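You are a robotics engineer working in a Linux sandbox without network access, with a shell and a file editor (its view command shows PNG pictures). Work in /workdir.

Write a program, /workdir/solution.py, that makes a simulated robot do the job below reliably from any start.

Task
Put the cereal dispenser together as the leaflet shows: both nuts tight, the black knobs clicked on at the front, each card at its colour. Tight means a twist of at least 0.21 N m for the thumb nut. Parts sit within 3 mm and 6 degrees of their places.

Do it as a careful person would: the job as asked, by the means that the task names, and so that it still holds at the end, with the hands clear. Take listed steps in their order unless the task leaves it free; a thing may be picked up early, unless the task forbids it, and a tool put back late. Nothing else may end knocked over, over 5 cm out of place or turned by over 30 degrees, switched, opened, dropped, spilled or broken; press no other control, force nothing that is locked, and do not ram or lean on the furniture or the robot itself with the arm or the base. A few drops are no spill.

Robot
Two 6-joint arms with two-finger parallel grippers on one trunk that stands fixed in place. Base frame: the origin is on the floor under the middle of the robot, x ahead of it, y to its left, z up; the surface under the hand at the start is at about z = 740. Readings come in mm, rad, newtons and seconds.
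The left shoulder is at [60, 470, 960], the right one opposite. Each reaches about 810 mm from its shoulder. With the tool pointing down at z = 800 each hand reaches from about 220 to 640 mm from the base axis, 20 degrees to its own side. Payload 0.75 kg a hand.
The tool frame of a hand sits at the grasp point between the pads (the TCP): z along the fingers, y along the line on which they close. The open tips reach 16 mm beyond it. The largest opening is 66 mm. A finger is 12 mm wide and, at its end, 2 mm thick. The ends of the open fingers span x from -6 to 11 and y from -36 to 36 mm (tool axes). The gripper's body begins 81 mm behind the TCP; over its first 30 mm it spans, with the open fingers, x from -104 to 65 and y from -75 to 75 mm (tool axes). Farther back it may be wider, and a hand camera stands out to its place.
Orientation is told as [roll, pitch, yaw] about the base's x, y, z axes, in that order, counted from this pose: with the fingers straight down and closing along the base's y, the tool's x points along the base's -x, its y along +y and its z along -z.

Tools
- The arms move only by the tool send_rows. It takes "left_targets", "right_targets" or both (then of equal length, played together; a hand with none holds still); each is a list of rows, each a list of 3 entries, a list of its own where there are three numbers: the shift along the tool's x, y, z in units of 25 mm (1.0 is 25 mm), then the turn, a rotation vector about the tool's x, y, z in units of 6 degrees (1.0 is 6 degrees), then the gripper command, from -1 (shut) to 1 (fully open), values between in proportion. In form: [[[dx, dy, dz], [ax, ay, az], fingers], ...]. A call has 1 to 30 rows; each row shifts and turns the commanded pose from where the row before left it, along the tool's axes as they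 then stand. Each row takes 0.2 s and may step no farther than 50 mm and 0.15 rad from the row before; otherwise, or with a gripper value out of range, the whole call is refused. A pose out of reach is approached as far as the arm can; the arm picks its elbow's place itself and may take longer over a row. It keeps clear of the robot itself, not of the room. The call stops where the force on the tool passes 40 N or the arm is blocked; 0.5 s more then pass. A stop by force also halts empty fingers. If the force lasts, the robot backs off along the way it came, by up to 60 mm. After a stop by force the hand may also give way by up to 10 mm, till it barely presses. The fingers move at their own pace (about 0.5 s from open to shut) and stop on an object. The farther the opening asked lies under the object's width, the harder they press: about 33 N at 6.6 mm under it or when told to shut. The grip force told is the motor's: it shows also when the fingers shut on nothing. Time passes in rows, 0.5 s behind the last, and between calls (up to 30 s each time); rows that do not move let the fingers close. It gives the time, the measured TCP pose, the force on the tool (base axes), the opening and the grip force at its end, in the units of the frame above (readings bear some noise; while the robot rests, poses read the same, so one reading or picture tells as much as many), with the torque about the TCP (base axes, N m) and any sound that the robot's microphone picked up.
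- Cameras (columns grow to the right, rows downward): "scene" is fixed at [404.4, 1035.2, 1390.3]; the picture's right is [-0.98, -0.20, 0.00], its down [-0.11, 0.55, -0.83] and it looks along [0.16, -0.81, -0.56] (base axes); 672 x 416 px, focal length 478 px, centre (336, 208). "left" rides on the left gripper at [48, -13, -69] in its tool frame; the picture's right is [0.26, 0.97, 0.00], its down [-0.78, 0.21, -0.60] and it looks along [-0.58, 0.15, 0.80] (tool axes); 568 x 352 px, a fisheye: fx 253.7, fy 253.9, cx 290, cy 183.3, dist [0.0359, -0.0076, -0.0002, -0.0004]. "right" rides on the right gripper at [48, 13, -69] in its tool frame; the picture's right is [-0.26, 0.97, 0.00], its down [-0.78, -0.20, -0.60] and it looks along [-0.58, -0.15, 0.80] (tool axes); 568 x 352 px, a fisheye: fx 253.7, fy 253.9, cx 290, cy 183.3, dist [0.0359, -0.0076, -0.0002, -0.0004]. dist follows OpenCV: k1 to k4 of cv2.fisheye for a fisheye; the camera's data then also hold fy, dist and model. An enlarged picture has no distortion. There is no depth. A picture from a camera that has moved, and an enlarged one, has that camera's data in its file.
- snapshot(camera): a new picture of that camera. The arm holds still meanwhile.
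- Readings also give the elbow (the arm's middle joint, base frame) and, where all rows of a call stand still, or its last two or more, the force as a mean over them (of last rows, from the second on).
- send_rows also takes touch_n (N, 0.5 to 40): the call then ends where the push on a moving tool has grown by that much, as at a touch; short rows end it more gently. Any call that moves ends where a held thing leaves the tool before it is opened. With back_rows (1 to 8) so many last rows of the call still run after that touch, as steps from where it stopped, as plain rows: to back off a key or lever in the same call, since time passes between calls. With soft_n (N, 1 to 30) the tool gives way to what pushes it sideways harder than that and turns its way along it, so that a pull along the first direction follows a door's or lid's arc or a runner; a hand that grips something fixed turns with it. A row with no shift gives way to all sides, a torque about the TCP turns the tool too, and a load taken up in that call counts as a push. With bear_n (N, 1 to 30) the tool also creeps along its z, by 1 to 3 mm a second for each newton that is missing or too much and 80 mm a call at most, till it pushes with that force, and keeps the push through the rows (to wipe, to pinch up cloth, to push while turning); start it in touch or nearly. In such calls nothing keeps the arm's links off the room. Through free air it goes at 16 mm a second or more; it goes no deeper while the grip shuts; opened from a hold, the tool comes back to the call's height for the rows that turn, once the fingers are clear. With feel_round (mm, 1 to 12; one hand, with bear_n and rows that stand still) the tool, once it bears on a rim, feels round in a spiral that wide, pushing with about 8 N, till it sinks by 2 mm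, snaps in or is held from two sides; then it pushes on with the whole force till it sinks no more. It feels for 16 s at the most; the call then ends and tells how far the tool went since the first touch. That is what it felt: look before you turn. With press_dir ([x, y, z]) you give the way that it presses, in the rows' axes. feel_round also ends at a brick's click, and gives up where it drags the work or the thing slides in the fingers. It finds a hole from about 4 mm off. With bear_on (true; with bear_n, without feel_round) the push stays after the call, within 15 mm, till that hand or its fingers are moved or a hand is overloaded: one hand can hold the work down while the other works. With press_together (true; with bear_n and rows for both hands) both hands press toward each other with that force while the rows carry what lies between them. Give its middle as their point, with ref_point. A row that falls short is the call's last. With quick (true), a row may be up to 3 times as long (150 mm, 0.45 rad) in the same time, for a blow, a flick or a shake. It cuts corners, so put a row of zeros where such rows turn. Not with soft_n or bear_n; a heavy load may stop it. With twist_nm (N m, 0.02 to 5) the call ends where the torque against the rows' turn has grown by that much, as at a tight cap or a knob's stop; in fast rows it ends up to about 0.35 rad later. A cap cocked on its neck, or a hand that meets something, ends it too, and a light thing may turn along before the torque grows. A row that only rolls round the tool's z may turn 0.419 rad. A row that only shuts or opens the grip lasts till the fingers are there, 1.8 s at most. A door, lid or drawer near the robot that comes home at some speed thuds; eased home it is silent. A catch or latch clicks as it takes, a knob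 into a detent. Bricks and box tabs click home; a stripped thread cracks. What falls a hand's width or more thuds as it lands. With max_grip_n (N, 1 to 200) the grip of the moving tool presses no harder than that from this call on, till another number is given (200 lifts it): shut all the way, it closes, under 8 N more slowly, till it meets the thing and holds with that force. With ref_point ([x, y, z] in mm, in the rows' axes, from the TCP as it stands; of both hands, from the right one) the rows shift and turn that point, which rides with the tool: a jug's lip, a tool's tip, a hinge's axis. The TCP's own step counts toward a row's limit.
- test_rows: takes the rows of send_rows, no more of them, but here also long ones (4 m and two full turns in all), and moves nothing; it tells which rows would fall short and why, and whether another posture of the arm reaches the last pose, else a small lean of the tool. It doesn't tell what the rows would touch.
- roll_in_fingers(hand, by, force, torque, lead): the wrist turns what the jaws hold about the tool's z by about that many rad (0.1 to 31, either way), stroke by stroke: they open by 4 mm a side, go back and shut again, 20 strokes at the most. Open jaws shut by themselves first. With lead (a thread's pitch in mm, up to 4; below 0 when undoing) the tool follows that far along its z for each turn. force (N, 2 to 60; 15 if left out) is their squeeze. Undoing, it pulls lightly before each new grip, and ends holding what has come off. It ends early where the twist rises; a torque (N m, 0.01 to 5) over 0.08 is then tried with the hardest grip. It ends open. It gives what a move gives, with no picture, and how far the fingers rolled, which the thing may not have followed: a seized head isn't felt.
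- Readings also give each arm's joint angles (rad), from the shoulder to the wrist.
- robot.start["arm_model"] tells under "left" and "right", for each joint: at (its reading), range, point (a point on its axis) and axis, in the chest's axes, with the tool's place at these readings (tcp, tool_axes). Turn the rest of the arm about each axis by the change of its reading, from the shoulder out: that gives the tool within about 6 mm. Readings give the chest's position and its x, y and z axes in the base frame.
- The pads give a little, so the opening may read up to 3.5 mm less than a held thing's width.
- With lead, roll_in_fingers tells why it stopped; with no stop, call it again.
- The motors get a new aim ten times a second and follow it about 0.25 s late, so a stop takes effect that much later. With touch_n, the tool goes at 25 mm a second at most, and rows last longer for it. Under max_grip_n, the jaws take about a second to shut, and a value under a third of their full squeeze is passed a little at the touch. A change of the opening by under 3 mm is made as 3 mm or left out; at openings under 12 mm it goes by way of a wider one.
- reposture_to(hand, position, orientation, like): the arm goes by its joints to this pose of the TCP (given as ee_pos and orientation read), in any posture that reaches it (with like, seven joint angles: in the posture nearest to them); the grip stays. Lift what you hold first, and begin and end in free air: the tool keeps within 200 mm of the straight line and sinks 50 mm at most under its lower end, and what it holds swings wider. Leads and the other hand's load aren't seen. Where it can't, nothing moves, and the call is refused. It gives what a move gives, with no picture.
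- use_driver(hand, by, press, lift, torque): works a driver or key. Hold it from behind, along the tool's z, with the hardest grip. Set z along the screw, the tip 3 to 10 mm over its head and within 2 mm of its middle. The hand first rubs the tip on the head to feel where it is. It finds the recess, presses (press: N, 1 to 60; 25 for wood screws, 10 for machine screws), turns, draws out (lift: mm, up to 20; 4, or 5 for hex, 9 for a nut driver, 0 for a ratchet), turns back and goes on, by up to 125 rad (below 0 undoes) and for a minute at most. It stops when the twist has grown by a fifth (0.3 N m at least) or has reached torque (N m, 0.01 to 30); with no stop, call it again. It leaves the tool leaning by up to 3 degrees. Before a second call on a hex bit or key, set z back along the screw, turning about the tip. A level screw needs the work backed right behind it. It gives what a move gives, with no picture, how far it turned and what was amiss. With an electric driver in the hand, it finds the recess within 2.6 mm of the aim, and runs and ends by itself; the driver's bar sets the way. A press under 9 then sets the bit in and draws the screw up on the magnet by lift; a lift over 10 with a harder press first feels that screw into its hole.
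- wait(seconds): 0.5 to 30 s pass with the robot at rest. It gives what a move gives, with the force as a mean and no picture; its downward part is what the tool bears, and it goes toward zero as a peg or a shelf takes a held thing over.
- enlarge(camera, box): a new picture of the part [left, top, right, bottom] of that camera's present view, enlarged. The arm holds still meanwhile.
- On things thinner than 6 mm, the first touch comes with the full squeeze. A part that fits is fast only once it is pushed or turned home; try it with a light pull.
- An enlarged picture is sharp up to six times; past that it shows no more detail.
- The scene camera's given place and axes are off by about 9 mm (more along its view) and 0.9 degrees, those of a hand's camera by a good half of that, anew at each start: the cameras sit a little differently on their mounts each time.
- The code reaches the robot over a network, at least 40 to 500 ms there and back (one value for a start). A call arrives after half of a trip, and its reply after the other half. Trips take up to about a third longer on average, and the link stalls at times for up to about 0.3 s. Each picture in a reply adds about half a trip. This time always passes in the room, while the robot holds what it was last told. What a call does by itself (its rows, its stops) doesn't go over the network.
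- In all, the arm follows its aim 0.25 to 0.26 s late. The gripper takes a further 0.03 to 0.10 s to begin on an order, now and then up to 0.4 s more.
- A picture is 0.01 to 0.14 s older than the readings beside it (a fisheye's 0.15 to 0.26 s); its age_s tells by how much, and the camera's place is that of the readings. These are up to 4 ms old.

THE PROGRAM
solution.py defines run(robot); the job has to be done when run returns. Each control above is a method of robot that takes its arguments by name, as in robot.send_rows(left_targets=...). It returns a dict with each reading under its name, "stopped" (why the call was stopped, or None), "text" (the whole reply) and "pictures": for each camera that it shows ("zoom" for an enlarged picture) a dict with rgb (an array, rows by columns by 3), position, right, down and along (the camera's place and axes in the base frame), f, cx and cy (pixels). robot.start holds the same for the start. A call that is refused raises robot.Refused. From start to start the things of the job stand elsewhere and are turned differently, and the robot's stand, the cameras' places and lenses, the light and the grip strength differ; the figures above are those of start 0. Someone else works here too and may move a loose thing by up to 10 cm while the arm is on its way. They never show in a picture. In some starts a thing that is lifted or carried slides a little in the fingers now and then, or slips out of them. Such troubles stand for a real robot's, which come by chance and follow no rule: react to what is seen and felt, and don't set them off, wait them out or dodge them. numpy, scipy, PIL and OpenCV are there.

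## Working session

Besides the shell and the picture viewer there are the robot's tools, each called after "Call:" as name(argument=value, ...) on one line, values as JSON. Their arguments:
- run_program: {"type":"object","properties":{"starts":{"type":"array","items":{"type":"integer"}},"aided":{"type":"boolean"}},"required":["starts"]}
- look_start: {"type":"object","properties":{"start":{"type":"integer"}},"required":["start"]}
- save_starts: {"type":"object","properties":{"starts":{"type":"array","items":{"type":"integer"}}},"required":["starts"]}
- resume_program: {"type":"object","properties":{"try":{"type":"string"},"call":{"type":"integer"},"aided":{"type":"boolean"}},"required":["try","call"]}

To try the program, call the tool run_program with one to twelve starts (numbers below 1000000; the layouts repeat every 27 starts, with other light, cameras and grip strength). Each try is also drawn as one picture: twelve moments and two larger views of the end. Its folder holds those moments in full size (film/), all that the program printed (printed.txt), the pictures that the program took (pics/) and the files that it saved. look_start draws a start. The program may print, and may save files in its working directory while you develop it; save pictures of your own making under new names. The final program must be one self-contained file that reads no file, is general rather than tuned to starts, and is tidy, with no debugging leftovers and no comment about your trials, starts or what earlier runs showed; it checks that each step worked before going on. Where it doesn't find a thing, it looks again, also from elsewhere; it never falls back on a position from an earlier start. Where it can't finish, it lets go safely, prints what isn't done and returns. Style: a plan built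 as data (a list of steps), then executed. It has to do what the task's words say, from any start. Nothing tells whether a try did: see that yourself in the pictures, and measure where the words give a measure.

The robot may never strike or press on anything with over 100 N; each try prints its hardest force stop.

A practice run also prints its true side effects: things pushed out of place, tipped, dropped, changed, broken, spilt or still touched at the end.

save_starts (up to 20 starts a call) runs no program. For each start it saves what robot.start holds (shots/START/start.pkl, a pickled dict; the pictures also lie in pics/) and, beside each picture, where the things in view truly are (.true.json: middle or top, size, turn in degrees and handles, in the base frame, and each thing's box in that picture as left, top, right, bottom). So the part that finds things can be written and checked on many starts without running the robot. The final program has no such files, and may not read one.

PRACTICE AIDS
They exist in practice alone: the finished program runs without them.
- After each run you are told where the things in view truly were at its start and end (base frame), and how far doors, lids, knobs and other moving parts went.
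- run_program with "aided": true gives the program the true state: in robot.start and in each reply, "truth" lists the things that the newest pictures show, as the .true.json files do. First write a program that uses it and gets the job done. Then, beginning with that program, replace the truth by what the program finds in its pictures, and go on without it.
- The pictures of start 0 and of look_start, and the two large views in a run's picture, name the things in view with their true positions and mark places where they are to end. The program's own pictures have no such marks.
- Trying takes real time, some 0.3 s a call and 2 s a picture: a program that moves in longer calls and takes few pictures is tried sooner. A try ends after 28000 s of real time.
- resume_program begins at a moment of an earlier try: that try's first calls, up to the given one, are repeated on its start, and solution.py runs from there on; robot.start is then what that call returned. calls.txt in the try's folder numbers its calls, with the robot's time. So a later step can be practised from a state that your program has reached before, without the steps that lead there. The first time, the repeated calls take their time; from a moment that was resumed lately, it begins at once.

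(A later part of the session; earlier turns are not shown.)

```bash
cd /workdir; cat src/h_looks.py src/i_grips.py
```

```text
# ------------------------------------------------------------------------------------------------
# Looking: pictures, the first survey of the table, and finding things again.
# ------------------------------------------------------------------------------------------------

WHOLE_TABLE = (200, 840, -720, 660)
# Where a hand looks from in the survey: x, y toward its own side of the parts, yaw, tilt, roll.
FIRST_LOOKS = [(310, 90, 0, 12, 0), (400, 190, -70, 8, 0)]
MORE_LOOKS = [(470, 130, -15, 22, 15), (470, 380, 5, 18, -15), (270, 360, 5, 5, 0), (520, 270, -145, 8, 0)]
SPARE_LOOKS = [(330, 230, -30, 20, 10), (430, 480, -60, 10, 0), (400, 250, 60, 10, 0), (520, 300, -10, 30, 0)]
SURVEY_HEIGHT = 1030
# Where a hand watches the other's work from: back toward the robot, toward its own side, and up.
WATCHING = [(190, 60, 130), (190, 140, 140), (170, 230, 150), (170, 300, 170), (150, 300, 230), (120, 380, 200), (180, 380, 120), (60, 400, 260)]


def snap(w, arm=None):
    name = arm.side if arm else "scene"
    return w.view(w.robot.snapshot(camera=name)["pictures"][name], arm)


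def zoom(w, arm, point, radius):
    """A view of the surroundings of the point, by the arm's camera or the scene's; None if it is hidden."""
    name = arm.side if arm else "scene"
    plain = w.view(w.robot.start["pictures"][name], arm)
    around = point + 0.5 * radius * np.vstack([np.eye(3), -np.eye(3)])
    if plain.sees(around).sum() < 2:
        return None
    half = max(1.15 * radius * plain.f / norm(point - plain.T[:3, 3]), 48 if arm else 35)
    if half > 150:
        return snap(w, arm)
    size = np.rint(2 * half * np.array([1 if arm else plain.width / plain.height, 1]))
    corner = np.clip(np.rint(plain.project(point) - size / 2), 0, [plain.width, plain.height] - size)
    box = [int(v) for v in (*corner, *(corner + size))]
    return w.view(w.robot.enlarge(camera=name, box=box)["pictures"]["zoom"], arm)


def panorama(w):
    """The scene camera's view of the whole table, pieced together from enlargements."""
    plain = snap(w)
    tile, scale = np.array([252, 156]), 8 / 3
    uv = plain.project(list(itertools.product(np.linspace(*WHOLE_TABLE[:2], 20), np.linspace(-660, 560, 30), [780])))
    uv = uv[plain.inside(uv)]
    rgb = cv2.resize(plain.rgb, None, fx=scale, fy=scale, interpolation=cv2.INTER_CUBIC)
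    first = uv.min(0) // 3 * 3
    for cell in np.unique((uv - first) // tile, axis=0):
        corner = np.minimum(first + cell * tile, ([plain.width, plain.height] - tile) // 3 * 3)
        picture = w.robot.enlarge(camera="scene", box=[int(v) for v in (*corner, *(corner + tile))])["pictures"]["zoom"]
        (u, v), (rows, columns) = np.rint(corner * scale).astype(int), picture["rgb"].shape[:2]
        patch = rgb[v:v + rows, u:u + columns]
        patch[:] = np.clip(picture["rgb"] * (patch.mean((0, 1)) / picture["rgb"].mean((0, 1))), 0, 255)
    return w.view(dict(picture, rgb=rgb, cx=picture["cx"] + u, cy=picture["cy"] + v))


def gauge_mount(w, arm):
    """Learn from the fingers' edges how the camera sits on the hand."""
    view = w.view(w.robot.enlarge(camera=arm.side, box=[170, 90, 410, 330])["pictures"]["zoom"], arm)
    view.blinds = []
    fingers = Thing(Kind("fingers", finger_edges(arm.width), 0, 1))
    fingers.parent = arm
    found = w.sight(view, [fingers], 0.6, 0.1, starts=96)
    note("fingers", arm.side, round(found.match, 2), arm.camera.local[:3, 3].round(1))  #dbg
    return found.match >= 0.6


def judge(w, views, kind, T, but=(), slack=3.0):
    """How well such a thing, standing at about T, matches the views, and its best pose."""
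    pivot, others = T[:3, 3], w.bodies(but)
    cov = spread(T, (slack, slack, 0.7), (0.2, 0.2, 70 * slack / kind.shape.radius if kind.period else 0), pivot)
    found = fit(views, [(kind.shape, T)], pivot, cov, others, most=250, starts=8)
    return found.match * min(1.0, found.count / 70), right_way_round(views, kind, found.move @ T, others)


def right_way_round(views, kind, T, others):
    """T, or T turned to the pose that looks nearly the same, whichever shows the marks better."""
    if not kind.shape.marks:
        return T
    poses = T, T @ (pose((0, 2 * PADDLES, 0), rz(math.pi)) if kind is WHEEL else pose(R=rz(math.pi / 2)))
    matches = [fit(views, [(kind.shape.marks_alone, P)], P[:3, 3], spread(P, 0.4, 0.3, P[:3, 3]), others,
                   most=120, starts=2).match for P in poses]
    note("way round", kind.name, np.round(matches, 2), level=2)  #dbg
    return poses[int(matches[1] > matches[0] + 0.02)]


def taken_up(w, kind, T, but=()):
    """Whether another known thing stands where such a thing at T would."""
    return any(gap(kind.footprint(T), thing.footprint) < -8 for thing in w.things
               if thing not in but and thing.parent not in w.arms)


def candidates(w, floor, kind, count, but=()):
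    """Likely poses of such a thing where no other stands, as (match, pose), best first."""
    found = []
    for score, T in floor.search(kind, count + 3):
        if len(found) < count and not taken_up(w, kind, T, but):
            match, T = judge(w, floor.views, kind, T, but, 1.5 * floor.cell)
            found.append((match + score, match, T))
    found.sort(key=lambda c: -c[0])
    note("candidates", kind.name, *[f"{c[0] - c[1]:.2f}/{c[1]:.2f}@{c[2][:2, 3].round()}" for c in found], level=2)  #dbg
    return [c[1:] for c in found]


def discover(w, views, kinds, least, cell):
    """Add the things of these kinds that the views show and that aren't known yet."""
    floor = Floor([w.recall(view) for view in views], WHOLE_TABLE, cell, [thing.body for thing in w.of(LEAFLET)])
    for kind in kinds:
        if len(w.of(kind)) == kind.count:
            continue
        for match, T in candidates(w, floor, kind, kind.count + 2):
            if match >= least * kind.plain and len(w.of(kind)) < kind.count and not taken_up(w, kind, T):
                thing = w.rest(Thing(kind), T, 20, 4)
                w.anchor(max(views, key=lambda view: len(view.edge_points([thing.body], (), 700)[0])), thing, T)
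                for view in views:
                    w.sight(view, [thing], 0.8 * least * kind.plain, most=300, starts=8)


def discover_leaflet(w, views):
    """Add the leaflet, which stands behind the parts and faces the robot, if the views show it."""
    best = 0.0, None
    for _, T in Floor([w.recall(view) for view in views], (560, 840, -640, 640), 4.0).search(LEAFLET, 12):
        if not taken_up(w, LEAFLET, T):
            cov = spread(T, (35, 6, 1), (0.2, 0.2, 1.5), T[:3, 3])
            found = fit(views, [(LEAFLET.shape, T)], T[:3, 3], cov, w.bodies(), most=200, starts=16)
            best = max(best, (found.match, found.move @ T), key=lambda c: c[0])
    note("leaflet", round(best[0], 2), None if best[1] is None else best[1][:2, 3])  #dbg
    if best[0] >= 0.33:
        w.rest(Thing(LEAFLET), best[1], 3, 1)


def spot_bridge(view):
    """The bridge's best match in a view whose pose is still uncertain, and its pose there."""
    best = 0.0, None
    for _, T in Floor([view], (240, 640, -420, 420), 4.0).search(BRIDGE, 4):
        pivot = T[:3, 3]
        ray = unit(pivot - view.T[:3, 3])
        cov = spread(T, (9, 5, 1), (4, 4, 2.5), pivot) + np.pad(np.outer(ray, ray) * 18 ** 2, (0, 3))
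        found = fit([view], [(BRIDGE.shape, T)], pivot, cov, starts=40)
        if found.match > best[0] and found.count > 170:
            best = found.match, found.move @ T
    return best


def register(w, view):
    """Lay a view onto the known things, then learn from each of them. Tells whether that worked."""
    things = [thing for thing in w.things if thing.kind not in (LEAFLET, HOPPER)]
    found = w.sight(view, things, 0.45, 1.5, starts=64)
    note("register", round(found.match, 2), found.count, level=2)  #dbg
    if found.match < 0.45 or found.count < 60:
        return False
    for thing in things:
        w.sight(view, [thing], 0.42, most=300, starts=8)
    return True


def survey_look(w, arm, middle, look, opening=WIDE):
    """A view from one of the survey's poses, or from as near to it as the arm reaches."""
    x, y, yaw, tilt, roll = look
    side = -arm.sign
    T = pose((x, middle + y * side, SURVEY_HEIGHT), aimed(yaw * side * DEG, tilt * DEG) @ rx(roll * side * DEG))
    inward = (parked(arm)[:3, 3] - T[:3, 3]) / 12
    T = next(shifted(T, k * inward) for k in range(13) if k == 12 or arm.solve(shifted(T, (k - 1) * inward)) is not None)
    travel(w, arm, T, opening)
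    return snap(w, arm)


def find_bearings(w, arm):
    """Look from one place after another till the bridge is seen. Gives that view and the others."""
    views = []
    for look in FIRST_LOOKS + SPARE_LOOKS + MORE_LOOKS:
        views.append(survey_look(w, arm, 0, look))
        if len(views) == 1 or not w.gauged[arm.side]:
            w.gauged[arm.side] = gauge_mount(w, arm)
        match, T = spot_bridge(w.recall(views[-1]))
        note("bridge", arm.side, round(match, 2))  #dbg
        if match >= 0.66:
            bridge = (w.of(BRIDGE) or [w.rest(Thing(BRIDGE), T, 60, 15)])[0]
            w.anchor(views[-1], bridge, min(BRIDGE.variants(T), key=lambda P: apart(P, bridge.T)[1]))
            w.sight(views[-1], [bridge])
            return views[-1], views[:-1]
    raise Trouble("the bridge was not seen")


def recalibrate(w, views):
    """Learn everything anew from the views, now that the errors are roughly known. Gives those that fit."""
    for arm in w.arms:
        arm.nudge(np.r_[np.zeros(6), -arm.errors[6:]])
        w.admit(arm, np.r_[[0.8 * DEG] * 6, ARM_DOUBT[6:]])
    w.admit(w.scene, doubts(10, 0.6))
    for thing in w.things:
        w.rest(thing, thing.T, 3, 1)
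    return [view for view in views if register(w, view)]


def survey(w):
    """Find all things, and with them the errors of the arms and the cameras."""
    w.reset()
    for arm in sorted(w.arms, key=lambda arm: arm.sign):
        travel(w, arm, parked(arm), WIDE)
    placed, others = [], [panorama(w)]
    for arm in w.arms:
        first, earlier = find_bearings(w, arm)
        placed.append(first)
        others += earlier + [survey_look(w, arm, w.of(BRIDGE)[0].T[1, 3], look) for look in FIRST_LOOKS[1:] + MORE_LOOKS]
        travel(w, arm, parked(arm), 24)
        gauge_mount(w, arm)
    others = others[1:] + others[:1]
    for least in (0.55, 0.48):
        discover(w, placed, (STAND, LID, CHUTE, FULL_RACK, WHEEL), least, 3.0)
        placed += [view for view in others if view not in placed and register(w, view)]
    discover(w, placed, (STAND, PAN, LID, CHUTE, FULL_RACK, WHEEL), 0.4, 3.0)
    placed = recalibrate(w, placed + [view for view in others if view not in placed])
    for look in [None] + SPARE_LOOKS:
        for arm in w.arms if look else ():
            view = survey_look(w, arm, w.of(BRIDGE)[0].T[1, 3], look)
            placed += [view] if register(w, view) else []
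            travel(w, arm, parked(arm))
        if not w.of(LEAFLET):
            discover_leaflet(w, placed)
        discover(w, placed, KIT, 0.34, 2.0)
        missing = [kind.name for kind in (*KIT, LEAFLET) if len(w.of(kind)) < kind.count]
        if not missing:
            break
    else:
        raise Trouble("not found: " + ", ".join(missing))
    w.table = surely_table(w)
    unpack_rack(w)
    dump_views(w, placed)  #dbg


def surely_table(w):
    """The corners of the rectangle round all things, square to the leaflet and so to the table."""
    R = w.of(LEAFLET)[0].T[:2, :2]
    corners = np.vstack([thing.footprint for thing in w.things]) @ R
    low, high = corners.min(0), corners.max(0)
    return rect(*(high - low) / 2, 0, *(high + low) / 2)[:, :2] @ R.T


def unpack_rack(w):
    """From now on, take the rack and the two cards in it as three things."""
    rack = w.of(FULL_RACK)[0]
    rack.kind = RACK
    w.rest(rack, min(RACK.variants(rack.T), key=lambda T: -T[0, 1]), 1.5, 1.5)
    for k in (-1, 1):
        card = Thing(CARD)
        w.put(card, rack, rack.T @ pose((0, 24 * k, 5)), (0.6, 0.4, 0.2), (1, 0.2, 0.5))
        w.things.append(card)


def colour_of(w, views, thing, points):
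    """The colour at these points of the thing, over all views that show them."""
    seen = [w.recall(view).colour(apply(thing.T, points), thing.body, w.bodies([thing])) for view in views if view]
    seen = [colour for colour in seen if colour is not None]
    return np.median(seen, 0) if seen else None


def observe(w, things, point, radius, cameras, **effort):
    """Learn where the things are from these arms' cameras (None: the scene's). Gives how well each matched."""
    views = [view for view in (zoom(w, arm, point, radius) for arm in cameras) if view]
    keep_case(w, things, views)  #dbg
    matches = [locate(w, thing, views, **effort) for thing in things]
    dump_views(w, views, things[0].kind.name)  #dbg
    return matches, views


def locate(w, thing, views, **effort):
    """Fit the thing to all the views at once, then learn from each. Gives how well it matched."""
    pivot, least = thing.middle, 0.33 * thing.kind.plain
    cov, H = w.doubt(thing, thing.parent, pivot)
    floor = doubts(0.8, 0.8 / thing.kind.shape.radius / DEG)
    together = fit([w.recall(view) for view in views], [thing.body], pivot, 1.5 * cov + np.diag(floor ** 2),
                   w.bodies([thing]), most=400, **effort)
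    if together.match >= least and together.count >= 20:
        w.learn(H, together, 2 * floor)
    fits = [w.sight(view, [thing], least, starts=8) for view in views]
    note("see", thing.kind.name, f"all {together.match:.2f} {together.firm:.2f} {(twist_of(together.move, pivot) * [1, 1, 1, 57, 57, 57]).round(1)}", *[f"{view_name(w, v)} {f.match:.2f} {f.firm:.2f}/{f.count} {(twist_of(f.move, pivot) * [1, 1, 1, 57, 57, 57]).round(1)}" for v, f in zip(views, fits)], level=2)  #dbg
    return sum(found.firm * found.count for found in fits) / (10 + sum(found.count for found in fits)) / thing.kind.plain


def watch(w, arm, point, busy=None):
    """Take a free hand to where its camera sees the point, clear of where the other is to be. Tells if it could."""
    room = Room(w, arm, alone=busy is None)
    if busy is not None:
        room.expect(w.other(arm), busy)
    for back, aside, up in WATCHING:
        T = gazing(arm, point + (-back, -aside * arm.sign, up), point)
        q = arm.solve(T)
        if q is not None and room.clear(q, WIDE, True) and room.leeway(q, WIDE) > LEEWAY + 10:
            if busy is None or route(w, arm, q, WIDE):
                travel(w, arm, T, WIDE)
                return True
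    return False


def find_again(w, thing, near):
    """Search for a thing that isn't where it was, from more and more places."""
    kind, views = thing.kind, []
    near = np.array([near[0], near[1], TABLE + 10])
    arm = min(w.arms, key=lambda arm: norm(arm.shoulder - near) + 1000 * bool(arm.held))
    outward = math.atan2(*(near - arm.shoulder)[1::-1])
    for reach, turn in ((150, 0), (170, 0.9), (220, -0.9), (600, 0)):
        for back in (130, 200, 270, 340):
            T = gazing(arm, near + rz(outward + turn) @ [-back, 0, 0] + 300 * UP, near)
            if arm.solve(T) is not None:
                with contextlib.suppress(Trouble):
                    travel(w, arm, T, None if arm.held else WIDE)
                    views.append(snap(w, arm))
                break
        views += [view for view in [zoom(w, None, near, reach) if reach < 300 else panorama(w)] if view]
        window = np.clip(np.repeat(near[:2], 2) + reach * np.array([-1, 1, -1, 1]), *np.reshape(WHOLE_TABLE, (2, 2)).T.repeat(2, 1))
        floor = Floor([w.recall(view) for view in views], window, 2.0, [t.body for t in w.of(LEAFLET)])
        for match, T in candidates(w, floor, kind, 3, [thing, *w.riding(thing)])[:1]:
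            if match >= 0.38 * kind.plain:
                w.rest(thing, T, 2, 2)
                for view in views:
                    w.sight(view, [thing], 0.33 * kind.plain)
                note("found again", kind.name, T[:2, 3].round(), round(match, 2))  #dbg
                return
    raise Trouble(f"the {kind.name} was not found again")
# ------------------------------------------------------------------------------------------------
# Grips and seats, and the choice of a hand and a grip that serve both to take a part and to put it.
# ------------------------------------------------------------------------------------------------

PAD = np.array([2.0, 0.0, 10.0])        # where the pads press, in the tool's frame
QUARTERS = np.arange(4) * math.pi / 2
ALL_ROUND = np.arange(24) * math.pi / 12
TILTS = (0, 10, 20, 30, 40, 50, 60, 70, -15, -30)


@dataclass(eq=False)
class Grip:
    pose: np.ndarray        # the tool in the frame of the thing, once it is held
    before: np.ndarray      # the same before the fingers close; they turn a light thing to suit them
    width: float
    opening: float
    lift: float             # how far the hand has to rise to be well over the thing
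    tilt: float
    cost: float


def pinches(kind, point, yaws, width, opening, tilts=TILTS, skews=(0,), cost=0.0, pad=PAD):
    """Grips at a point of the thing, leaning in these directions, that the fingers can come down to."""
    for yaw, tilt, skew_by in itertools.product(yaws, tilts, skews):
        held, before = (pose(point - R @ pad, R) for R in (aimed(yaw + s * DEG, tilt * DEG) for s in (0, skew_by)))
        fingers = apply(before, jaws_shape(opening).skin(7))
        fingers = fingers[fingers[:, 2] < kind.shape.bounds[1][2]]
        if all(kind.shape.distance(fingers + up * UP).min() > 1 for up in (0, 10, 25)):
            lift = kind.shape.bounds[1][2] - fingers[:, 2].min() + 25
            yield Grip(held, before, width, opening, lift, tilt,
                       cost + (tilt / 35) ** 2 + 0.4 * (tilt < 0) + abs(skew_by) / 6)


def wall_pinches(kind, half, z, offsets, cost):
    for yaw, side, offset in itertools.product(QUARTERS, (-1, 1), offsets):
        yield from pinches(kind, rz(yaw) @ [offset, side * half, z], [yaw], 3, 24, skews=(0, -12, 12, -24, 24),
                           cost=cost + abs(offset) / 20)


@functools.lru_cache(None)
def grips(kind):
    lengthwise, crosswise, centred = QUARTERS[::2], QUARTERS[1::2], PAD * [0, 1, 1]
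    ways = {
        STAND: [pinches(kind, (k * POST, AXIS, z), ALL_ROUND, 18, 48, tilts, pad=PAD / 2 - (0, 0, 1))
                for k in (-1, 1) for z, tilts in ((40, (40, 50)), (60, (60, 70)))],
        PAN: [pinches(kind, (0, 0, 14.5), lengthwise, 55, WIDE)],
        BRIDGE: [pinches(kind, (0, 0, 9), lengthwise, 59, WIDE)],
        CARD: [pinches(kind, (0, 0, 32), lengthwise, 4, 20)],
        NUT: [pinches(kind, (0, 0, 10.5), ALL_ROUND, 28.4, 44, (0, 20, 40), pad=centred)],
        CHUTE: [pinches(kind, (0, 0, 62), crosswise, 58, WIDE), pinches(kind, (0, 0, 42), lengthwise, 58, WIDE, cost=0.5),
                wall_pinches(kind, 27.5, 76, (0, 13), 1.5)],
        WHEEL: [pinches(kind, (0, PADDLES, 37.5), crosswise, 24.6, 34)],
        KNOB: [pinches(kind, (0, 0, 14), ALL_ROUND, 32.4, 48, (0, 15, 30, 45), pad=centred)],
        HOPPER: [wall_pinches(kind, 46.5, 88, (0, -18), 0.0)],
        LID: [pinches(kind, (0, 0, 25), ALL_ROUND, 23.6, 40, pad=centred)],
    }
    found = [grip for way in ways[kind] for grip in way]
    return [grip for grip in found if not (kind is CHUTE and grip.width < 5 and abs(apply(grip.pose, PAD)[0]) < 10)]


@dataclass(eq=False)
class Seat:
    base: Thing | None      # what the part sits on; None for the table
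    local: np.ndarray       # where, in the frame of the base
    depth: float = 0.0      # how far out of its seat the part is when it first meets the base
    play: float = 1.0

    @property
    def T(self):
        return self.local if self.base is None else self.base.T @ self.local

    def turned(self, turn):
        return Seat(self.base, self.local @ pose(R=rz(turn)), self.depth, self.play)

    def variants(self, kind):
        period = kind.period or math.pi / 6
        return [self.turned(k * period) for k in range(round(2 * math.pi / period))]

    def out(self, by):
        """The part's pose when it is that far out of its seat."""
        return self.T @ pose((0, 0, by))


def strain(arm, poses, room=None, opening=WIDE):
    """How awkward it is for the arm to take these poses in turn; None if it can't, or has no room at the first."""
    path = []
    for T in poses:
        path.append(arm.solve(T))
        if path[-1] is None or np.abs(path[-1] - path[max(0, len(path) - 2)]).max() > 0.9:
            return None
    if room and not room.clear(path[0], opening):
        return None
    path = np.abs(path)
    excess = np.maximum(0, [0.95 - path[:, 2].min(), 0.6 - path[:, 4].min(), path[:, [3, 5]].max() - 2.4])
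    return float((excess ** 2).sum() / 0.12 + 0.3 * path[0, 5])


def taking(arm, T, grip, room=None):
    """The strain of taking a thing that stands at T."""
    heights = 0, -5, grip.lift / 2, grip.lift + 8
    return strain(arm, (shifted(T @ grip.before, up * UP) for up in heights), room, grip.opening)


def putting(arm, seat, grip, room=None):
    """The strain of putting a thing into its seat, and of drawing the hand away."""
    lift = max(seat.depth + 22, grip.lift)
    return strain(arm, (seat.out(by) @ grip.pose for by in (0, -6, lift / 2, lift + 8)), room, grip.opening)


def cheapest(ways):
    return sorted(ways, key=lambda way: way[0])


def holds(w, thing):
    """The ways of taking the thing where it is, as (cost, arm, grip), cheapest first."""
    if thing.parent in w.arms:
        return [(0.0, thing.parent, thing.grip)]
    rooms = {arm: Room(w, arm, touched=[thing, thing.seat and thing.seat.base], alone=True) for arm in w.arms}
    return cheapest((grip.cost + cost, arm, grip) for arm in w.arms for grip in grips(thing.kind)
                    if (cost := taking(arm, thing.T, grip, rooms[arm])) is not None)


def seating_ways(w, thing, ways, seat):
    """Those of these holds that also serve the seat, as (cost, arm, grip, seat), cheapest first."""
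    rooms = {arm: Room(w, arm, [seat.base], [thing], True) for arm in w.arms}
    ways = [way for way in ways if thing.kind is not NUT or not way[2].tilt]
    return cheapest((cost + more, arm, grip, variant) for variant in seat.variants(thing.kind) for cost, arm, grip in ways
                    if (more := putting(arm, variant, grip, rooms[arm])) is not None)


def free_places(w, thing, keep_out):
    """Poses on the table, clear of the other things and of these polygons, with how roomy they are."""
    grid = Grid(4.0)
    table, free = grid.paint(np.zeros(grid.size, np.uint8), w.table, 1), np.ones(grid.size, np.uint8)
    for polygon in [t.footprint for t in w.things if t is not thing and t.parent not in w.arms] + list(keep_out):
        grid.paint(free, polygon, 0)
    clearance = cv2.distanceTransform(free, cv2.DIST_L2, 3) * grid.cell * table
    corners = thing.kind.footprint(np.eye(4))
    rim = np.vstack([np.linspace(a, b, 12) for a, b in zip(corners, np.roll(corners, 1, 0))])
    centres = np.mgrid[240:700:16, -680:680:16].reshape(2, -1).T
    places = []
    for yaw in ALL_ROUND:
        room = grid.read(clearance, centres[:, None] + np.vstack([rim, rim / 2]) @ rz(yaw)[:2, :2].T).min(1)
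        places += [(float(r), *centre, yaw) for centre, r in zip(centres[room >= 14], room[room >= 14])]
    return np.reshape(places, (-1, 4))


def way_aside(w, thing, ways, keep_out=(), seat=None):
    """A hold and a free place on the table from which the thing is easy to take, as (cost, arm, grip, seat).

    With a seat, the thing has to be easy to take there in a grip that serves the seat."""
    rooms = {arm: Room(w, arm, gone=[thing], alone=True) for arm in w.arms}
    onward = seat and seating_ways(w, thing, [(g.cost, arm, g) for arm in w.arms for g in grips(thing.kind) if g.cost < 2], seat)
    places = free_places(w, thing, keep_out)
    reach = np.min([norm(places[:, 1:3] - arm.shoulder[:2], axis=1) for arm in w.arms], 0)
    costs = (norm(places[:, 1:3] - thing.T[:2, 3], axis=1) / 300 + np.maximum(0, 50 - places[:, 0]) / 15
             + np.maximum(0, np.abs(reach - 420) - 110) / 40)
    found = []
    for k in np.argsort(costs + 1.5 * np.random.default_rng(0).random(len(costs)))[:1500]:
        spot = Seat(None, on_table(*places[k, 1:]))
        there = next(((cost + more, arm, grip) for cost, arm, grip in ways[:30]
                      if (more := putting(arm, spot, grip, rooms[arm])) is not None), None)
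        if there:
            again = next((cost + more for cost, arm, grip, _ in onward[:40]
                          if (more := taking(arm, spot.T, grip, rooms[arm])) is not None), None) if seat else 0
            if again is not None:
                found.append((costs[k] + there[0] + again, *there[1:], spot))
        if len(found) >= 40:
            break
    return cheapest(found)[0] if found else None
```

```bash
cd /workdir; cat src/j_moves.py src/k_stand.py src/l_steps.py
```

```text
# ------------------------------------------------------------------------------------------------
# Taking and putting.
# ------------------------------------------------------------------------------------------------

SEEN = 0.33         # the match from which a thing counts as seen where it is believed to be
SETTLED = 1.6       # how far out of its seat a part may be


class Moved(Trouble):
    """A thing was not where it was believed to be, and has been found again."""


def pad_pose(arm):
    return arm.T @ pose(PAD)


def approach(w, arm, thing, grip):
    """Come over the thing, make sure of where it is, come down round it and close the fingers."""
    make_room(w, arm, [arm.solve(thing.T @ grip.before)])
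    travel(w, arm, shifted(thing.T @ grip.before, grip.lift * UP), grip.opening)
    anchor = thing.parent if thing.kind is CARD and thing.parent else thing
    if anchor.parent is None:
        w.loosen(anchor, 1.5 * ON_TABLE[0], 80 / anchor.kind.shape.radius * ON_TABLE[1])
    matches, views = observe(w, list(dict.fromkeys([anchor, thing])), thing.middle, thing.kind.shape.radius + 10, [arm, None])
    if matches[0] < SEEN:
        find_again(w, anchor, anchor.middle)
        raise Moved(f"the {anchor.kind.name} has been moved")
    if thing.kind.shape.marks and thing.parent is None:
        T = right_way_round([w.recall(view) for view in views], thing.kind, thing.T, w.bodies([thing]))
        if apart(T, thing.T)[1] > 1:
            w.rest(thing, T, 1, 1)
            raise Moved(f"the {thing.kind.name} stands the other way round")
    T = thing.T @ grip.before
    slide(arm, shifted(T, (grip.lift - 19) * UP), 80)
    arm.settle(shifted(T, (grip.lift - 19) * UP), 1.2, tries=2)
    slide(arm, shifted(T, 1.5 * UP), 50, learn=False)
    if arm.T[2, 3] - T[2, 3] > 6.5:
        raise Trouble(f"the fingers didn't get down round the {thing.kind.name}")
    miss = arm.settle(T, 0.8, PAD, tries=2)
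    width = arm.grip(0)
    note("gripped", thing.kind.name, arm.side, "tilt", grip.tilt, "miss", round(miss, 1), "width", width, "of", grip.width, arm.squeeze)  #dbg
    if not holding(arm, grip):
        raise Trouble(f"the fingers missed the {thing.kind.name}")


def holding(arm, grip):
    return max(0.8, grip.width - 5.5) < arm.width < grip.width + 3.5


def take(w, arm, thing, grip):
    """Take the thing and lift it out of where it is."""
    if arm.held is thing:
        return
    approach(w, arm, thing, grip)
    depth = thing.seat.depth if thing.seat else 11 * (thing.kind is CARD)
    w.put(thing, arm, arm.T @ inv(grip.pose), 0.2, 0.2)
    w.loosen(thing, (1.2, 0.4, 1.2), (1.5, 2, 1.5 + apart(grip.pose, grip.before)[1] / DEG / 4), pad_pose(arm))
    arm.held, thing.grip, thing.seat = thing, grip, None
    slide(arm, shifted(arm.T, (depth + 25) * UP), 50, learn=False)
    check_hold(w, arm, [arm, None])


def check_hold(w, arm, cameras, also=(), point=None, radius=None):
    """Make sure that the thing is in the fingers, and see how it sits there."""
    thing = arm.held
    if not holding(arm, thing.grip):
        raise Trouble(f"the {thing.kind.name} has slipped out")
    w.loosen(thing, (1.5, 0.1, 1.5), (0.7, 3.5, 0.7), pad_pose(arm))
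    point, radius = (thing.middle, thing.kind.shape.radius + 5) if point is None else (point, radius)
    matches, _ = observe(w, [*also, thing], point, radius, cameras)
    note("in hand", thing.kind.name, (twist_of(thing.local @ thing.grip.pose, PAD) * [1, 1, 1, 57, 57, 57]).round(1), np.round(matches, 2))  #dbg
    return matches


def let_go(w, arm, seat):
    """Open the fingers, believe the thing to be in the seat, and draw the hand away."""
    thing = arm.held
    arm.grip(thing.grip.opening)
    arm.held = None
    if seat.base is None:
        w.rest(thing, thing.T, 1.5, 2)
    else:
        w.put(thing, seat.base, seat.T, (0.7 * seat.play, 0.7 * seat.play, 0.3), (0.4, 0.4, 40 * seat.play / thing.kind.shape.radius))
        thing.seat = seat
    slide(arm, shifted(arm.T, thing.grip.lift * seat.T[:3, 2]), 70, learn=False)


def set_down(w, arm, spot):
    """Stand the thing in the hand on the table."""
    thing = arm.held
    make_room(w, arm, [arm.solve(spot.T @ thing.grip.pose)])
    travel(w, arm, spot.out(22) @ inv(thing.local))
    check_hold(w, arm, [arm])
    slide(arm, spot.out(6) @ inv(thing.local), 60)
    slide(arm, spot.out(-1.5) @ inv(thing.local), 25, learn=False)
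    let_go(w, arm, spot)
    observe(w, [thing], thing.middle, thing.kind.shape.radius + 10, [arm, None])


def offset(thing, seat):
    """How the thing stands to its seat: a twist in the seat's axes."""
    return twist_of(inv(seat.T) @ thing.T, np.zeros(3))


def check_fit(w, arm, seat, cameras):
    """See how the thing in the hand stands to its seat."""
    thing, stand = arm.held, w.of(STAND)[0]
    w.loosen(stand, 0.5 * ON_TABLE[0], 0.2 * ON_TABLE[1])
    point = apply(seat.out(seat.depth), thing.kind.shape.middle * [1, 1, 0.3])
    matches = check_hold(w, arm, cameras, list(dict.fromkeys([stand, seat.base])), point, thing.kind.shape.radius + 25)
    if matches[0] < 0.25:
        find_again(w, stand, stand.middle)
        raise Moved("the stand has been moved")
    note("check fit", thing.kind.name, (offset(thing, seat) * [1, 1, 1, 57, 57, 57]).round(2))  #dbg
    return offset(thing, seat)


def holding_at(thing, seat, out, aside=(0, 0)):
    """The tool's pose at which the thing in it is that far out of its seat and aside."""
    return seat.out(out) @ pose((*aside, 0)) @ inv(thing.local)


def line_up(w, arm, seat, cameras, out):
    """Hold the thing that far out of its seat, as exactly in line with it as the cameras can tell."""
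    for _ in range(3):
        check_fit(w, arm, seat, cameras)
        T = holding_at(arm.held, seat, out)
        length, turn = apart(arm.T, T)
        if length < 5 and turn < 1.5 * DEG:
            break
        slide(arm, T, 40)


def sink(arm, seat, to, aside=(0, 0)):
    """Lower the thing in short steps till it is that far out of its seat, or is held up. Tells how far out it is."""
    thing = arm.held
    while True:
        aim = max(to, min(offset(thing, seat)[2] - 6, seat.depth - 5))
        slide(arm, holding_at(thing, seat, aim, aside), 20, learn=False)
        out = offset(thing, seat)[2]
        note("sink", round(aim, 1), (offset(thing, seat) * [1, 1, 1, 57, 57, 57]).round(2), arm.force)  #dbg
        if aim <= to or out > aim + 2.8:
            return out


def peck(w, arm, seat, cameras, tries=18):
    """Bring the thing down on spots ever farther round its seat, till it goes in."""
    thing, drift = arm.held, np.zeros(2)
    for k in range(tries):
        if k % 3 == 0:
            line_up(w, arm, seat, cameras, seat.depth + 4)
        spot = 0.55 * math.sqrt(k) * np.array([math.cos(2.4 * k), math.sin(2.4 * k)])
        over = holding_at(thing, seat, seat.depth + 4, spot - drift)
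        miss = arm.settle(over, 0.7, thing.local[:3, 3], tries=2)
        note("peck", k, spot, drift, round(miss, 1), (offset(thing, seat) * [1, 1, 1, 57, 57, 57]).round(2))  #dbg
        if sink(arm, seat, -2.5, spot - drift) < SETTLED:
            miss = check_fit(w, arm, seat, cameras)
            if miss[2] < SETTLED and norm(miss[3:5]) < 3 * DEG:
                return
        drift += 0.5 * np.clip(offset(thing, seat)[:2] - spot, -2, 2)
        slide(arm, holding_at(thing, seat, seat.depth + 4, offset(thing, seat)[:2]), 25)
    raise Trouble(f"the {thing.kind.name} didn't go into its place")


def bring_over(w, arm, seat):
    """Carry the thing in the hand over its seat, and have the other hand watch. Gives the cameras to look with."""
    thing = arm.held
    travel(w, arm, holding_at(thing, seat, seat.depth + 18))
    watching = watch(w, w.other(arm), seat.out(seat.depth)[:3, 3], arm.solve(seat.T @ thing.grip.pose))
    return [arm, None] + [w.other(arm)] * watching


def insert(w, arm, seat):
    """Put the thing in the hand into its seat."""
    thing = arm.held
    cameras = bring_over(w, arm, seat)
    peck(w, arm, seat, cameras)
    let_go(w, arm, seat)
    w.loosen(thing, 1.5, 60 / thing.kind.shape.radius)
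    observe(w, [thing], thing.middle, thing.kind.shape.radius + 10, cameras)
    note("placed", thing.kind.name, (offset(thing, seat) * [1, 1, 1, 57, 57, 57]).round(2))  #dbg


def fetch(w, thing, seat):
    """Get the thing into a hand in a grip that serves the seat, by way of the table if need be."""
    for _ in range(3):
        ways = holds(w, thing)
        if not ways:
            raise Trouble(f"the {thing.kind.name} is out of reach")
        direct = next(iter(seating_ways(w, thing, ways[:120], seat)), None)
        aside = None if direct and (direct[0] < 5 or thing.kind is CARD) else way_aside(w, thing, ways, seat=seat)
        note("ways", thing.kind.name, len(ways), *[way and (round(way[0], 1), way[1].side, way[2].tilt, way[3].T[:2, 3].round()) for way in (direct, aside)])  #dbg
        if direct and (aside is None or direct[0] < aside[0] + 0.5):
            _, arm, grip, seat = direct
            take(w, arm, thing, grip)
            return arm, seat
        if aside is None:
            break
        take(w, aside[1], thing, aside[2])
        set_down(w, aside[1], aside[3])
    raise Trouble(f"no grip on the {thing.kind.name} serves its place")
# ------------------------------------------------------------------------------------------------
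# Bringing the stand within reach of both hands. It is too heavy to lift, so it is drawn by its posts.
# ------------------------------------------------------------------------------------------------

HOME = np.array([430.0, 0.0, -math.pi / 2])      # x, y and yaw
HOME_PLAY = np.array([14.0, 18.0, 4 * DEG])
TRAIL = 230.0       # how far behind the drawn post the stand pivots


def post_of(states, k):
    """Where a post is, for stands at (x, y, yaw), as complex numbers."""
    return states[..., 0] + 1j * states[..., 1] + np.exp(1j * states[..., 2]) * (k * POST + 1j * AXIS)


def trailing(states, k, goals, steps):
    """The stand's (x, y, yaw) while a post is drawn straight to each goal, and the angle to the pull at first."""
    start = post_of(states, k)[..., None]
    way, share = goals[..., None] - start, np.linspace(0, 1, steps)
    first = wrap(states[..., 2:] + (k < 0) * math.pi - np.angle(way))
    yaw = states[..., 2:] + 2 * np.arctan(np.tan(first / 2) * np.exp(-np.abs(way) * share / TRAIL)) - first
    centre = start + way * share - np.exp(1j * yaw) * (k * POST + 1j * AXIS)
    return np.stack([centre.real, centre.imag, yaw], -1), np.abs(first[..., 0])


def from_home(states):
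    return np.abs(np.concatenate([states[..., :2] - HOME[:2], wrap(states[..., 2:] - HOME[2])], -1)) / HOME_PLAY


class Obstacles:
    """Which things, as bits, a stand at some (x, y, yaw) would come near. Bit 0 is for the table's edge."""
    GRID, TURNS = Grid(5.0), 60

    def __init__(self, w, stand, things):
        blank = np.zeros(self.GRID.size, np.int32)
        self.bits = np.array([self.GRID.paint(blank + 1, w.table, 0)] * self.TURNS)
        margins = [np.clip(gap(stand.footprint, thing.footprint) - 8, -4, 18) for thing in things]
        edges = [np.array(side) for side in zip(w.table, np.roll(w.table, 1, 0))]
        nearby = [(edge, -30, 1) for edge in edges] + [(t.footprint, m, 2 << k) for k, (t, m) in enumerate(zip(things, margins))]
        for turn, bits in enumerate(self.bits):
            for polygon, margin, bit in nearby:
                corners = rect(143 + margin, 65 + margin, 0) @ rz(turn * math.pi / self.TURNS).T
                bits |= self.GRID.paint(blank.copy(), (polygon[:, None] + corners[:, :2]).reshape(-1, 2), bit)

    def __call__(self, states):
        cells = self.GRID.cells(states)
        return self.bits[np.rint(states[..., 2] / math.pi * self.TURNS).astype(int) % self.TURNS, cells[..., 0], cells[..., 1]]


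def plan_drags(w, stand, fixed):
    """Drags that bring the stand home with little to clear away: (post, states on the way, things in the way)."""
    things = [thing for thing in w.things if thing is not stand and thing.parent is None]
    obstacles = Obstacles(w, stand, things)
    barred = 1 + sum(2 << k for k, thing in enumerate(things) if thing in fixed)
    shoulders = np.array([complex(*arm.shoulder[:2]) for arm in w.arms])
    steps = (np.array([50, 100, 170])[:, None] * np.exp(2j * math.pi * np.arange(16) / 16)).ravel()
    beside_home = (np.array([-8, 0, 25])[:, None] + 1j * np.array([0, -12, 12, -28, 28, -50, 50, -80, 80, -120, 120])).ravel()
    states, costs, plans = np.array([[*stand.T[:2, 3], yaw_of(stand.T)]]), np.zeros(1), [[]]
    met, best = obstacles(HOME[None]) & ~barred, (math.inf, None)
    for _ in range(9):
        options = []
        for k in (-1, 1):
            posts = post_of(states, k)[:, None]
            goals = np.hstack([posts + steps, posts * 0 + post_of(HOME, k) + beside_home])
            paths, angles = trailing(states[:, None], k, goals, 14)
            far = np.maximum(np.abs(goals[..., None] - shoulders), np.abs(posts[..., None] - shoulders)).min(-1)
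            bits = np.bitwise_or.reduce(obstacles(paths[:, :, 1:]), axis=2)
            turns, lengths = np.abs(paths[:, :, -1, 2] - paths[:, :, 0, 2]), np.abs(goals - posts)
            good = (far < 705) & (bits & barred == 0) & (turns < 1.1) & (lengths > 8) & ((angles < 2.0) | (lengths < 40))
            cost = costs[:, None] + 1 + lengths / 400 + np.maximum(0, far - 640) / 100 + np.maximum(0, angles - 1.7)
            options.append((np.nonzero(good)[0], np.full(good.sum(), k), paths[good], bits[good], cost[good]))
        source, post, paths, bits, cost = (np.concatenate(column) for column in zip(*options))
        ends, met_now = paths[:, -1], met[source] | bits
        total = cost + 2.0 * np.bitwise_count(met_now)
        miss = from_home(ends).max(1)
        left = sum(np.abs(post_of(ends, k) - post_of(HOME, k)) for k in (-1, 1)) / 150 + np.abs(wrap(ends[:, 2] - HOME[2]))
        order = np.argsort(total + np.where(miss < 0.75, 0.3 * miss, 1 + left))
        order = order[np.sort(np.unique(np.rint(ends[order] / [14, 14, 0.1]), axis=0, return_index=True)[1])][:300]
        plans = [plans[source[i]] + [(post[i], paths[i], bits[i])] for i in order]
        states, costs, met = ends[order], cost[order], met_now[order]
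        arrived = [(total[i] + 0.3 * miss[i], plan) for i, plan in zip(order, plans) if miss[i] < 0.75]
        best = min([best] + arrived, key=lambda option: option[0])
        if not len(order) or total[order].min() + 1 > best[0]:
            break
    if best[1] is None:
        raise Trouble("no way was found to bring the stand within reach")
    return [(k, path, [thing for i, thing in enumerate(things) if bits & (2 << i)]) for k, path, bits in best[1]]


def drag(w, stand, k, states):
    """Draw the stand by a post through these (x, y, yaw), or as far as a hand can."""
    poses, options = [on_table(*state) for state in states], []
    rooms = {arm: Room(w, arm, gone=[stand], alone=True) for arm in w.arms}
    for cost, arm, grip in holds(w, stand):
        if apply(grip.pose, PAD)[0] * k > 0:
            path = [arm.solve(shifted(T @ grip.pose, 4 * UP)) for T in poses]
            count = next((i for i, q in enumerate(path) if q is None or np.abs(q - path[max(0, i - 1)]).max() > 0.5
                          or (i % 2 and not rooms[arm].clear(q, grip.opening))), len(path))
            last = taking(arm, poses[count - 1], grip) if count > 2 else None
            if last is not None:
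                options.append((cost + last + len(path) - count, arm, grip, path[:count]))
    if not options:
        raise Trouble("no hand reaches the stand's post")
    _, arm, grip, path = min(options, key=lambda option: option[0])
    make_room(w, arm, path[::3] + path[-1:])
    approach(w, arm, stand, grip)
    note("drag", k, arm.side, len(path), states[0] * [1, 1, 57], states[len(path) - 1] * [1, 1, 57])  #dbg
    length = apart(arm.tool(path[0]), arm.tool(path[-1]))[0]
    lag = np.zeros(6)
    for piece in [path[:1]] + np.array_split(path[1:], min(len(path) - 1, 1 + length // 35)) + [path[-1:]]:
        if arm.follow(piece + lag, 60, learn=False, start=arm.goal):
            break
        lag = np.clip(lag + 0.8 * (piece[-1] - arm.q), -0.07, 0.07)
        note("  dragging", (twist_of(arm.T @ inv(arm.tool(piece[-1])), arm.T[:3, 3]) * [1, 1, 1, 57, 57, 57]).round(1), (1000 * lag).round(), arm.force, arm.width)  #dbg
    else:
        arm.follow([arm.solve(shifted(arm.T, (poses[0] @ grip.pose - arm.T)[2, 3] * UP))], 30, learn=False, start=arm.goal)
    T = arm.T @ inv(grip.pose)
    arm.grip(grip.opening)
    note("  let go", (twist_of(arm.T @ inv(T @ grip.pose), arm.T[:3, 3]) * [1, 1, 1, 57, 57, 57]).round(1))  #dbg
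    w.rest(stand, T, 5, 0.5)
    w.loosen(stand, 0, 5 * ON_TABLE[1], stand.T @ pose((k * POST, AXIS, 0)))
    slide(arm, shifted(arm.T, grip.lift * UP), 80, learn=False)
    if observe(w, [stand], stand.middle, 190, [None, arm], starts=64)[0][0] < 0.45:
        find_again(w, stand, stand.middle)
    note("dragged to", stand.T[:2, 3], round(yaw_of(stand.T) / DEG, 1), "hand said", T[:2, 3], round(yaw_of(T) / DEG, 1))  #dbg


def bring_stand(w):
    stand = w.of(STAND)[0]
    fixed = w.of(LEAFLET) + w.of(RACK)
    for _ in range(30):
        if from_home(np.array([*stand.T[:2, 3], yaw_of(stand.T)])).max() < 1:
            return
        drags = plan_drags(w, stand, fixed)
        note("drags", *[(int(k), (path[-1] * [1, 1, 57]).round(), [t.kind.name for t in things]) for k, path, things in drags])  #dbg
        k, states, in_the_way = drags[0]
        if not in_the_way:
            drag(w, stand, k, states)
            continue
        swept = [apply(on_table(*state), rect(158, 80, 0))[:, :2] for _, path, _ in drags for state in path[1:]]
        for thing in sorted(in_the_way, key=lambda thing: (thing.parent not in w.arms, -thing.kind.shape.radius)):
            way = way_aside(w, thing, holds(w, thing), swept)
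            note("aside", thing.kind.name, way and (round(way[0], 1), way[1].side, way[2].tilt, way[3].T[:2, 3].round()))  #dbg
            if way:
                take(w, way[1], thing, way[2])
                set_down(w, way[1], way[3])
                break
        else:
            fixed = fixed + in_the_way
    raise Trouble("the stand didn't get to its place")
# ------------------------------------------------------------------------------------------------
# The steps, and the plan.
# ------------------------------------------------------------------------------------------------

LEFT, RIGHT, MIDDLE = -1, 1, 0


def seated(w, kind, side):
    """The part of this kind that is in its place on this side of the stand."""
    stand = w.of(STAND)[0]
    return stand if kind is STAND else next(
        (thing for thing in w.of(kind) if thing.seat and (kind.count == 1 or apply(inv(stand.T), thing.middle)[0] * side > 0)), None)


def seat_for(w, kind, side):
    """Where a part belongs. It is told in the axes of the stand, from the part that it sits on."""
    on, where, depth, play = {
        PAN: (STAND, (0, AXIS, 7.5), 4.5, 1.0),
        CARD: (STAND, (side * STATION, -50, 6), 12, 0.5),
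        BRIDGE: (STAND, (0, AXIS, POST_TOP), STUD_TOP - POST_TOP, 0.6),
        NUT: (STAND, (side * POST, AXIS, BRIDGE_TOP), STUD_TOP - BRIDGE_TOP, 0.1),
        CHUTE: (BRIDGE, (side * STATION, 0, CHUTE_FOOT - POST_TOP), 24, 0.5),
        WHEEL: (CHUTE, (0, -PADDLES, 35), 49, 1.5),
        KNOB: (WHEEL, (0, -40.5 + 12, 20), 12, 0.2),
        HOPPER: (CHUTE, (0, 0, 74), 10, 0.5),
        LID: (HOPPER, (0, 0, 98 - 7.7), 7.7, 1.5),
    }[kind]
    base = seated(w, on, side)
    turn = round(yaw_of(inv(base.T) @ w.of(STAND)[0].T) / (math.pi / 2)) * math.pi / 2
    return Seat(base, pose(R=rz(turn)) @ pose(where, rx(math.pi / 2 * (kind is KNOB))), depth, play)


def next_part(w, kind, side):
    """The part in a hand, or else the loose one that lies farthest to that side."""
    loose = [thing for thing in w.of(kind) if thing.seat is None]
    return min(loose, key=lambda thing: (thing.parent not in w.arms, side * thing.middle[1]))


def fit_part(w, kind, side):
    thing = next_part(w, kind, side)
    insert(w, *fetch(w, thing, seat_for(w, kind, side)))


def shades(w, things, points):
    """The colours at these points of each thing, on a scale that brightness shifts evenly."""
    middle = np.mean([apply(thing.T, spot).mean(0) for thing, spot in zip(things, points)], 0)
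    views = [zoom(w, None, middle, 110)]
    for arm in sorted(w.arms, key=lambda arm: norm(arm.shoulder - middle)):
        if not arm.held and watch(w, arm, middle):
            views = observe(w, list(dict.fromkeys(things)), middle, 100, [arm, None])[1]
            break
    for view in filter(None, views):
        colours = [w.recall(view).colour(apply(thing.T, spot), thing.body, w.bodies([thing])) for thing, spot in zip(things, points)]
        if all(colour is not None for colour in colours):
            note("colours", things[0].kind.name, view_name(w, view), *colours)  #dbg
            return np.log(np.array(colours) + 22)
    raise Trouble(f"the colours on the {things[0].kind.name} were not seen")


def match_cards(w):
    """Learn on which side of the stand each card belongs, from its colour and those of the labels."""
    across = np.linspace(-25, 25, 13)
    face = np.array(list(itertools.product(across, (-2.1, 2.1), (26, 30, 34, 38))))
    label = np.array(list(itertools.product(across, (-65.3,), (5, 7, 9, 11, 13))))
    cards = shades(w, w.of(CARD), [face, face])
    labels = shades(w, w.of(STAND) * 2, [label + (side * STATION, 0, 0) for side in (LEFT, RIGHT)])
    differences = [pair[0] - pair[1] - 0.7 * (pair[0] - pair[1]).mean() for pair in (cards, labels)]
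    note("card differences", *differences)  #dbg
    w.cards = dict(zip((LEFT, RIGHT), w.of(CARD)[::1 if differences[0] @ differences[1] > 0 else -1]))


def fit_card(w, side):
    insert(w, *fetch(w, w.cards[side], seat_for(w, CARD, side)))


def recover(w):
    """Get the hands out of whatever went wrong, and find again what has slipped out of them."""
    for arm in w.arms:
        arm.rest()
        thing = arm.held
        if thing and holding(arm, thing.grip):
            continue
        arm.held = None
        if arm.opening < 1:
            arm.grip(min(WIDE, arm.width + 16))
        if thing:
            near = thing.middle
            w.rest(thing, thing.T, 3, 3)
            find_again(w, thing, near)


@dataclass
class Step:
    name: str
    action: object
    details: tuple = ()


def both(name, action, *details):
    return [Step(f"{word} {name}", action, (*details, side)) for word, side in (("left", LEFT), ("right", RIGHT))]


PLAN = [
    Step("finding the parts", survey),
    Step("stand within reach", bring_stand),
    Step("crumb pan in its recess", fit_part, (PAN, MIDDLE)),
    Step("telling the cards' colours", match_cards),
    *both("card in its slot", fit_card),
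    Step("bridge on the posts", fit_part, (BRIDGE, MIDDLE)),
    *both("chute in the bridge", fit_part, CHUTE),
    *both("wheel in its chute", fit_part, WHEEL),
    *both("hopper on its chute", fit_part, HOPPER),
    *both("lid on its hopper", fit_part, LID),
]


def perform(w, step):
    """Do a step, trying again after trouble. Tells whether it is done."""
    for attempt in range(6):
        try:
            if attempt:
                recover(w)
            step.action(w, *step.details)
            return True
        except (Trouble, w.robot.Refused) as trouble:
            print(f"{step.name}: {trouble}")
            note("TROUBLE", step.name, trouble)  #dbg
    return False
```

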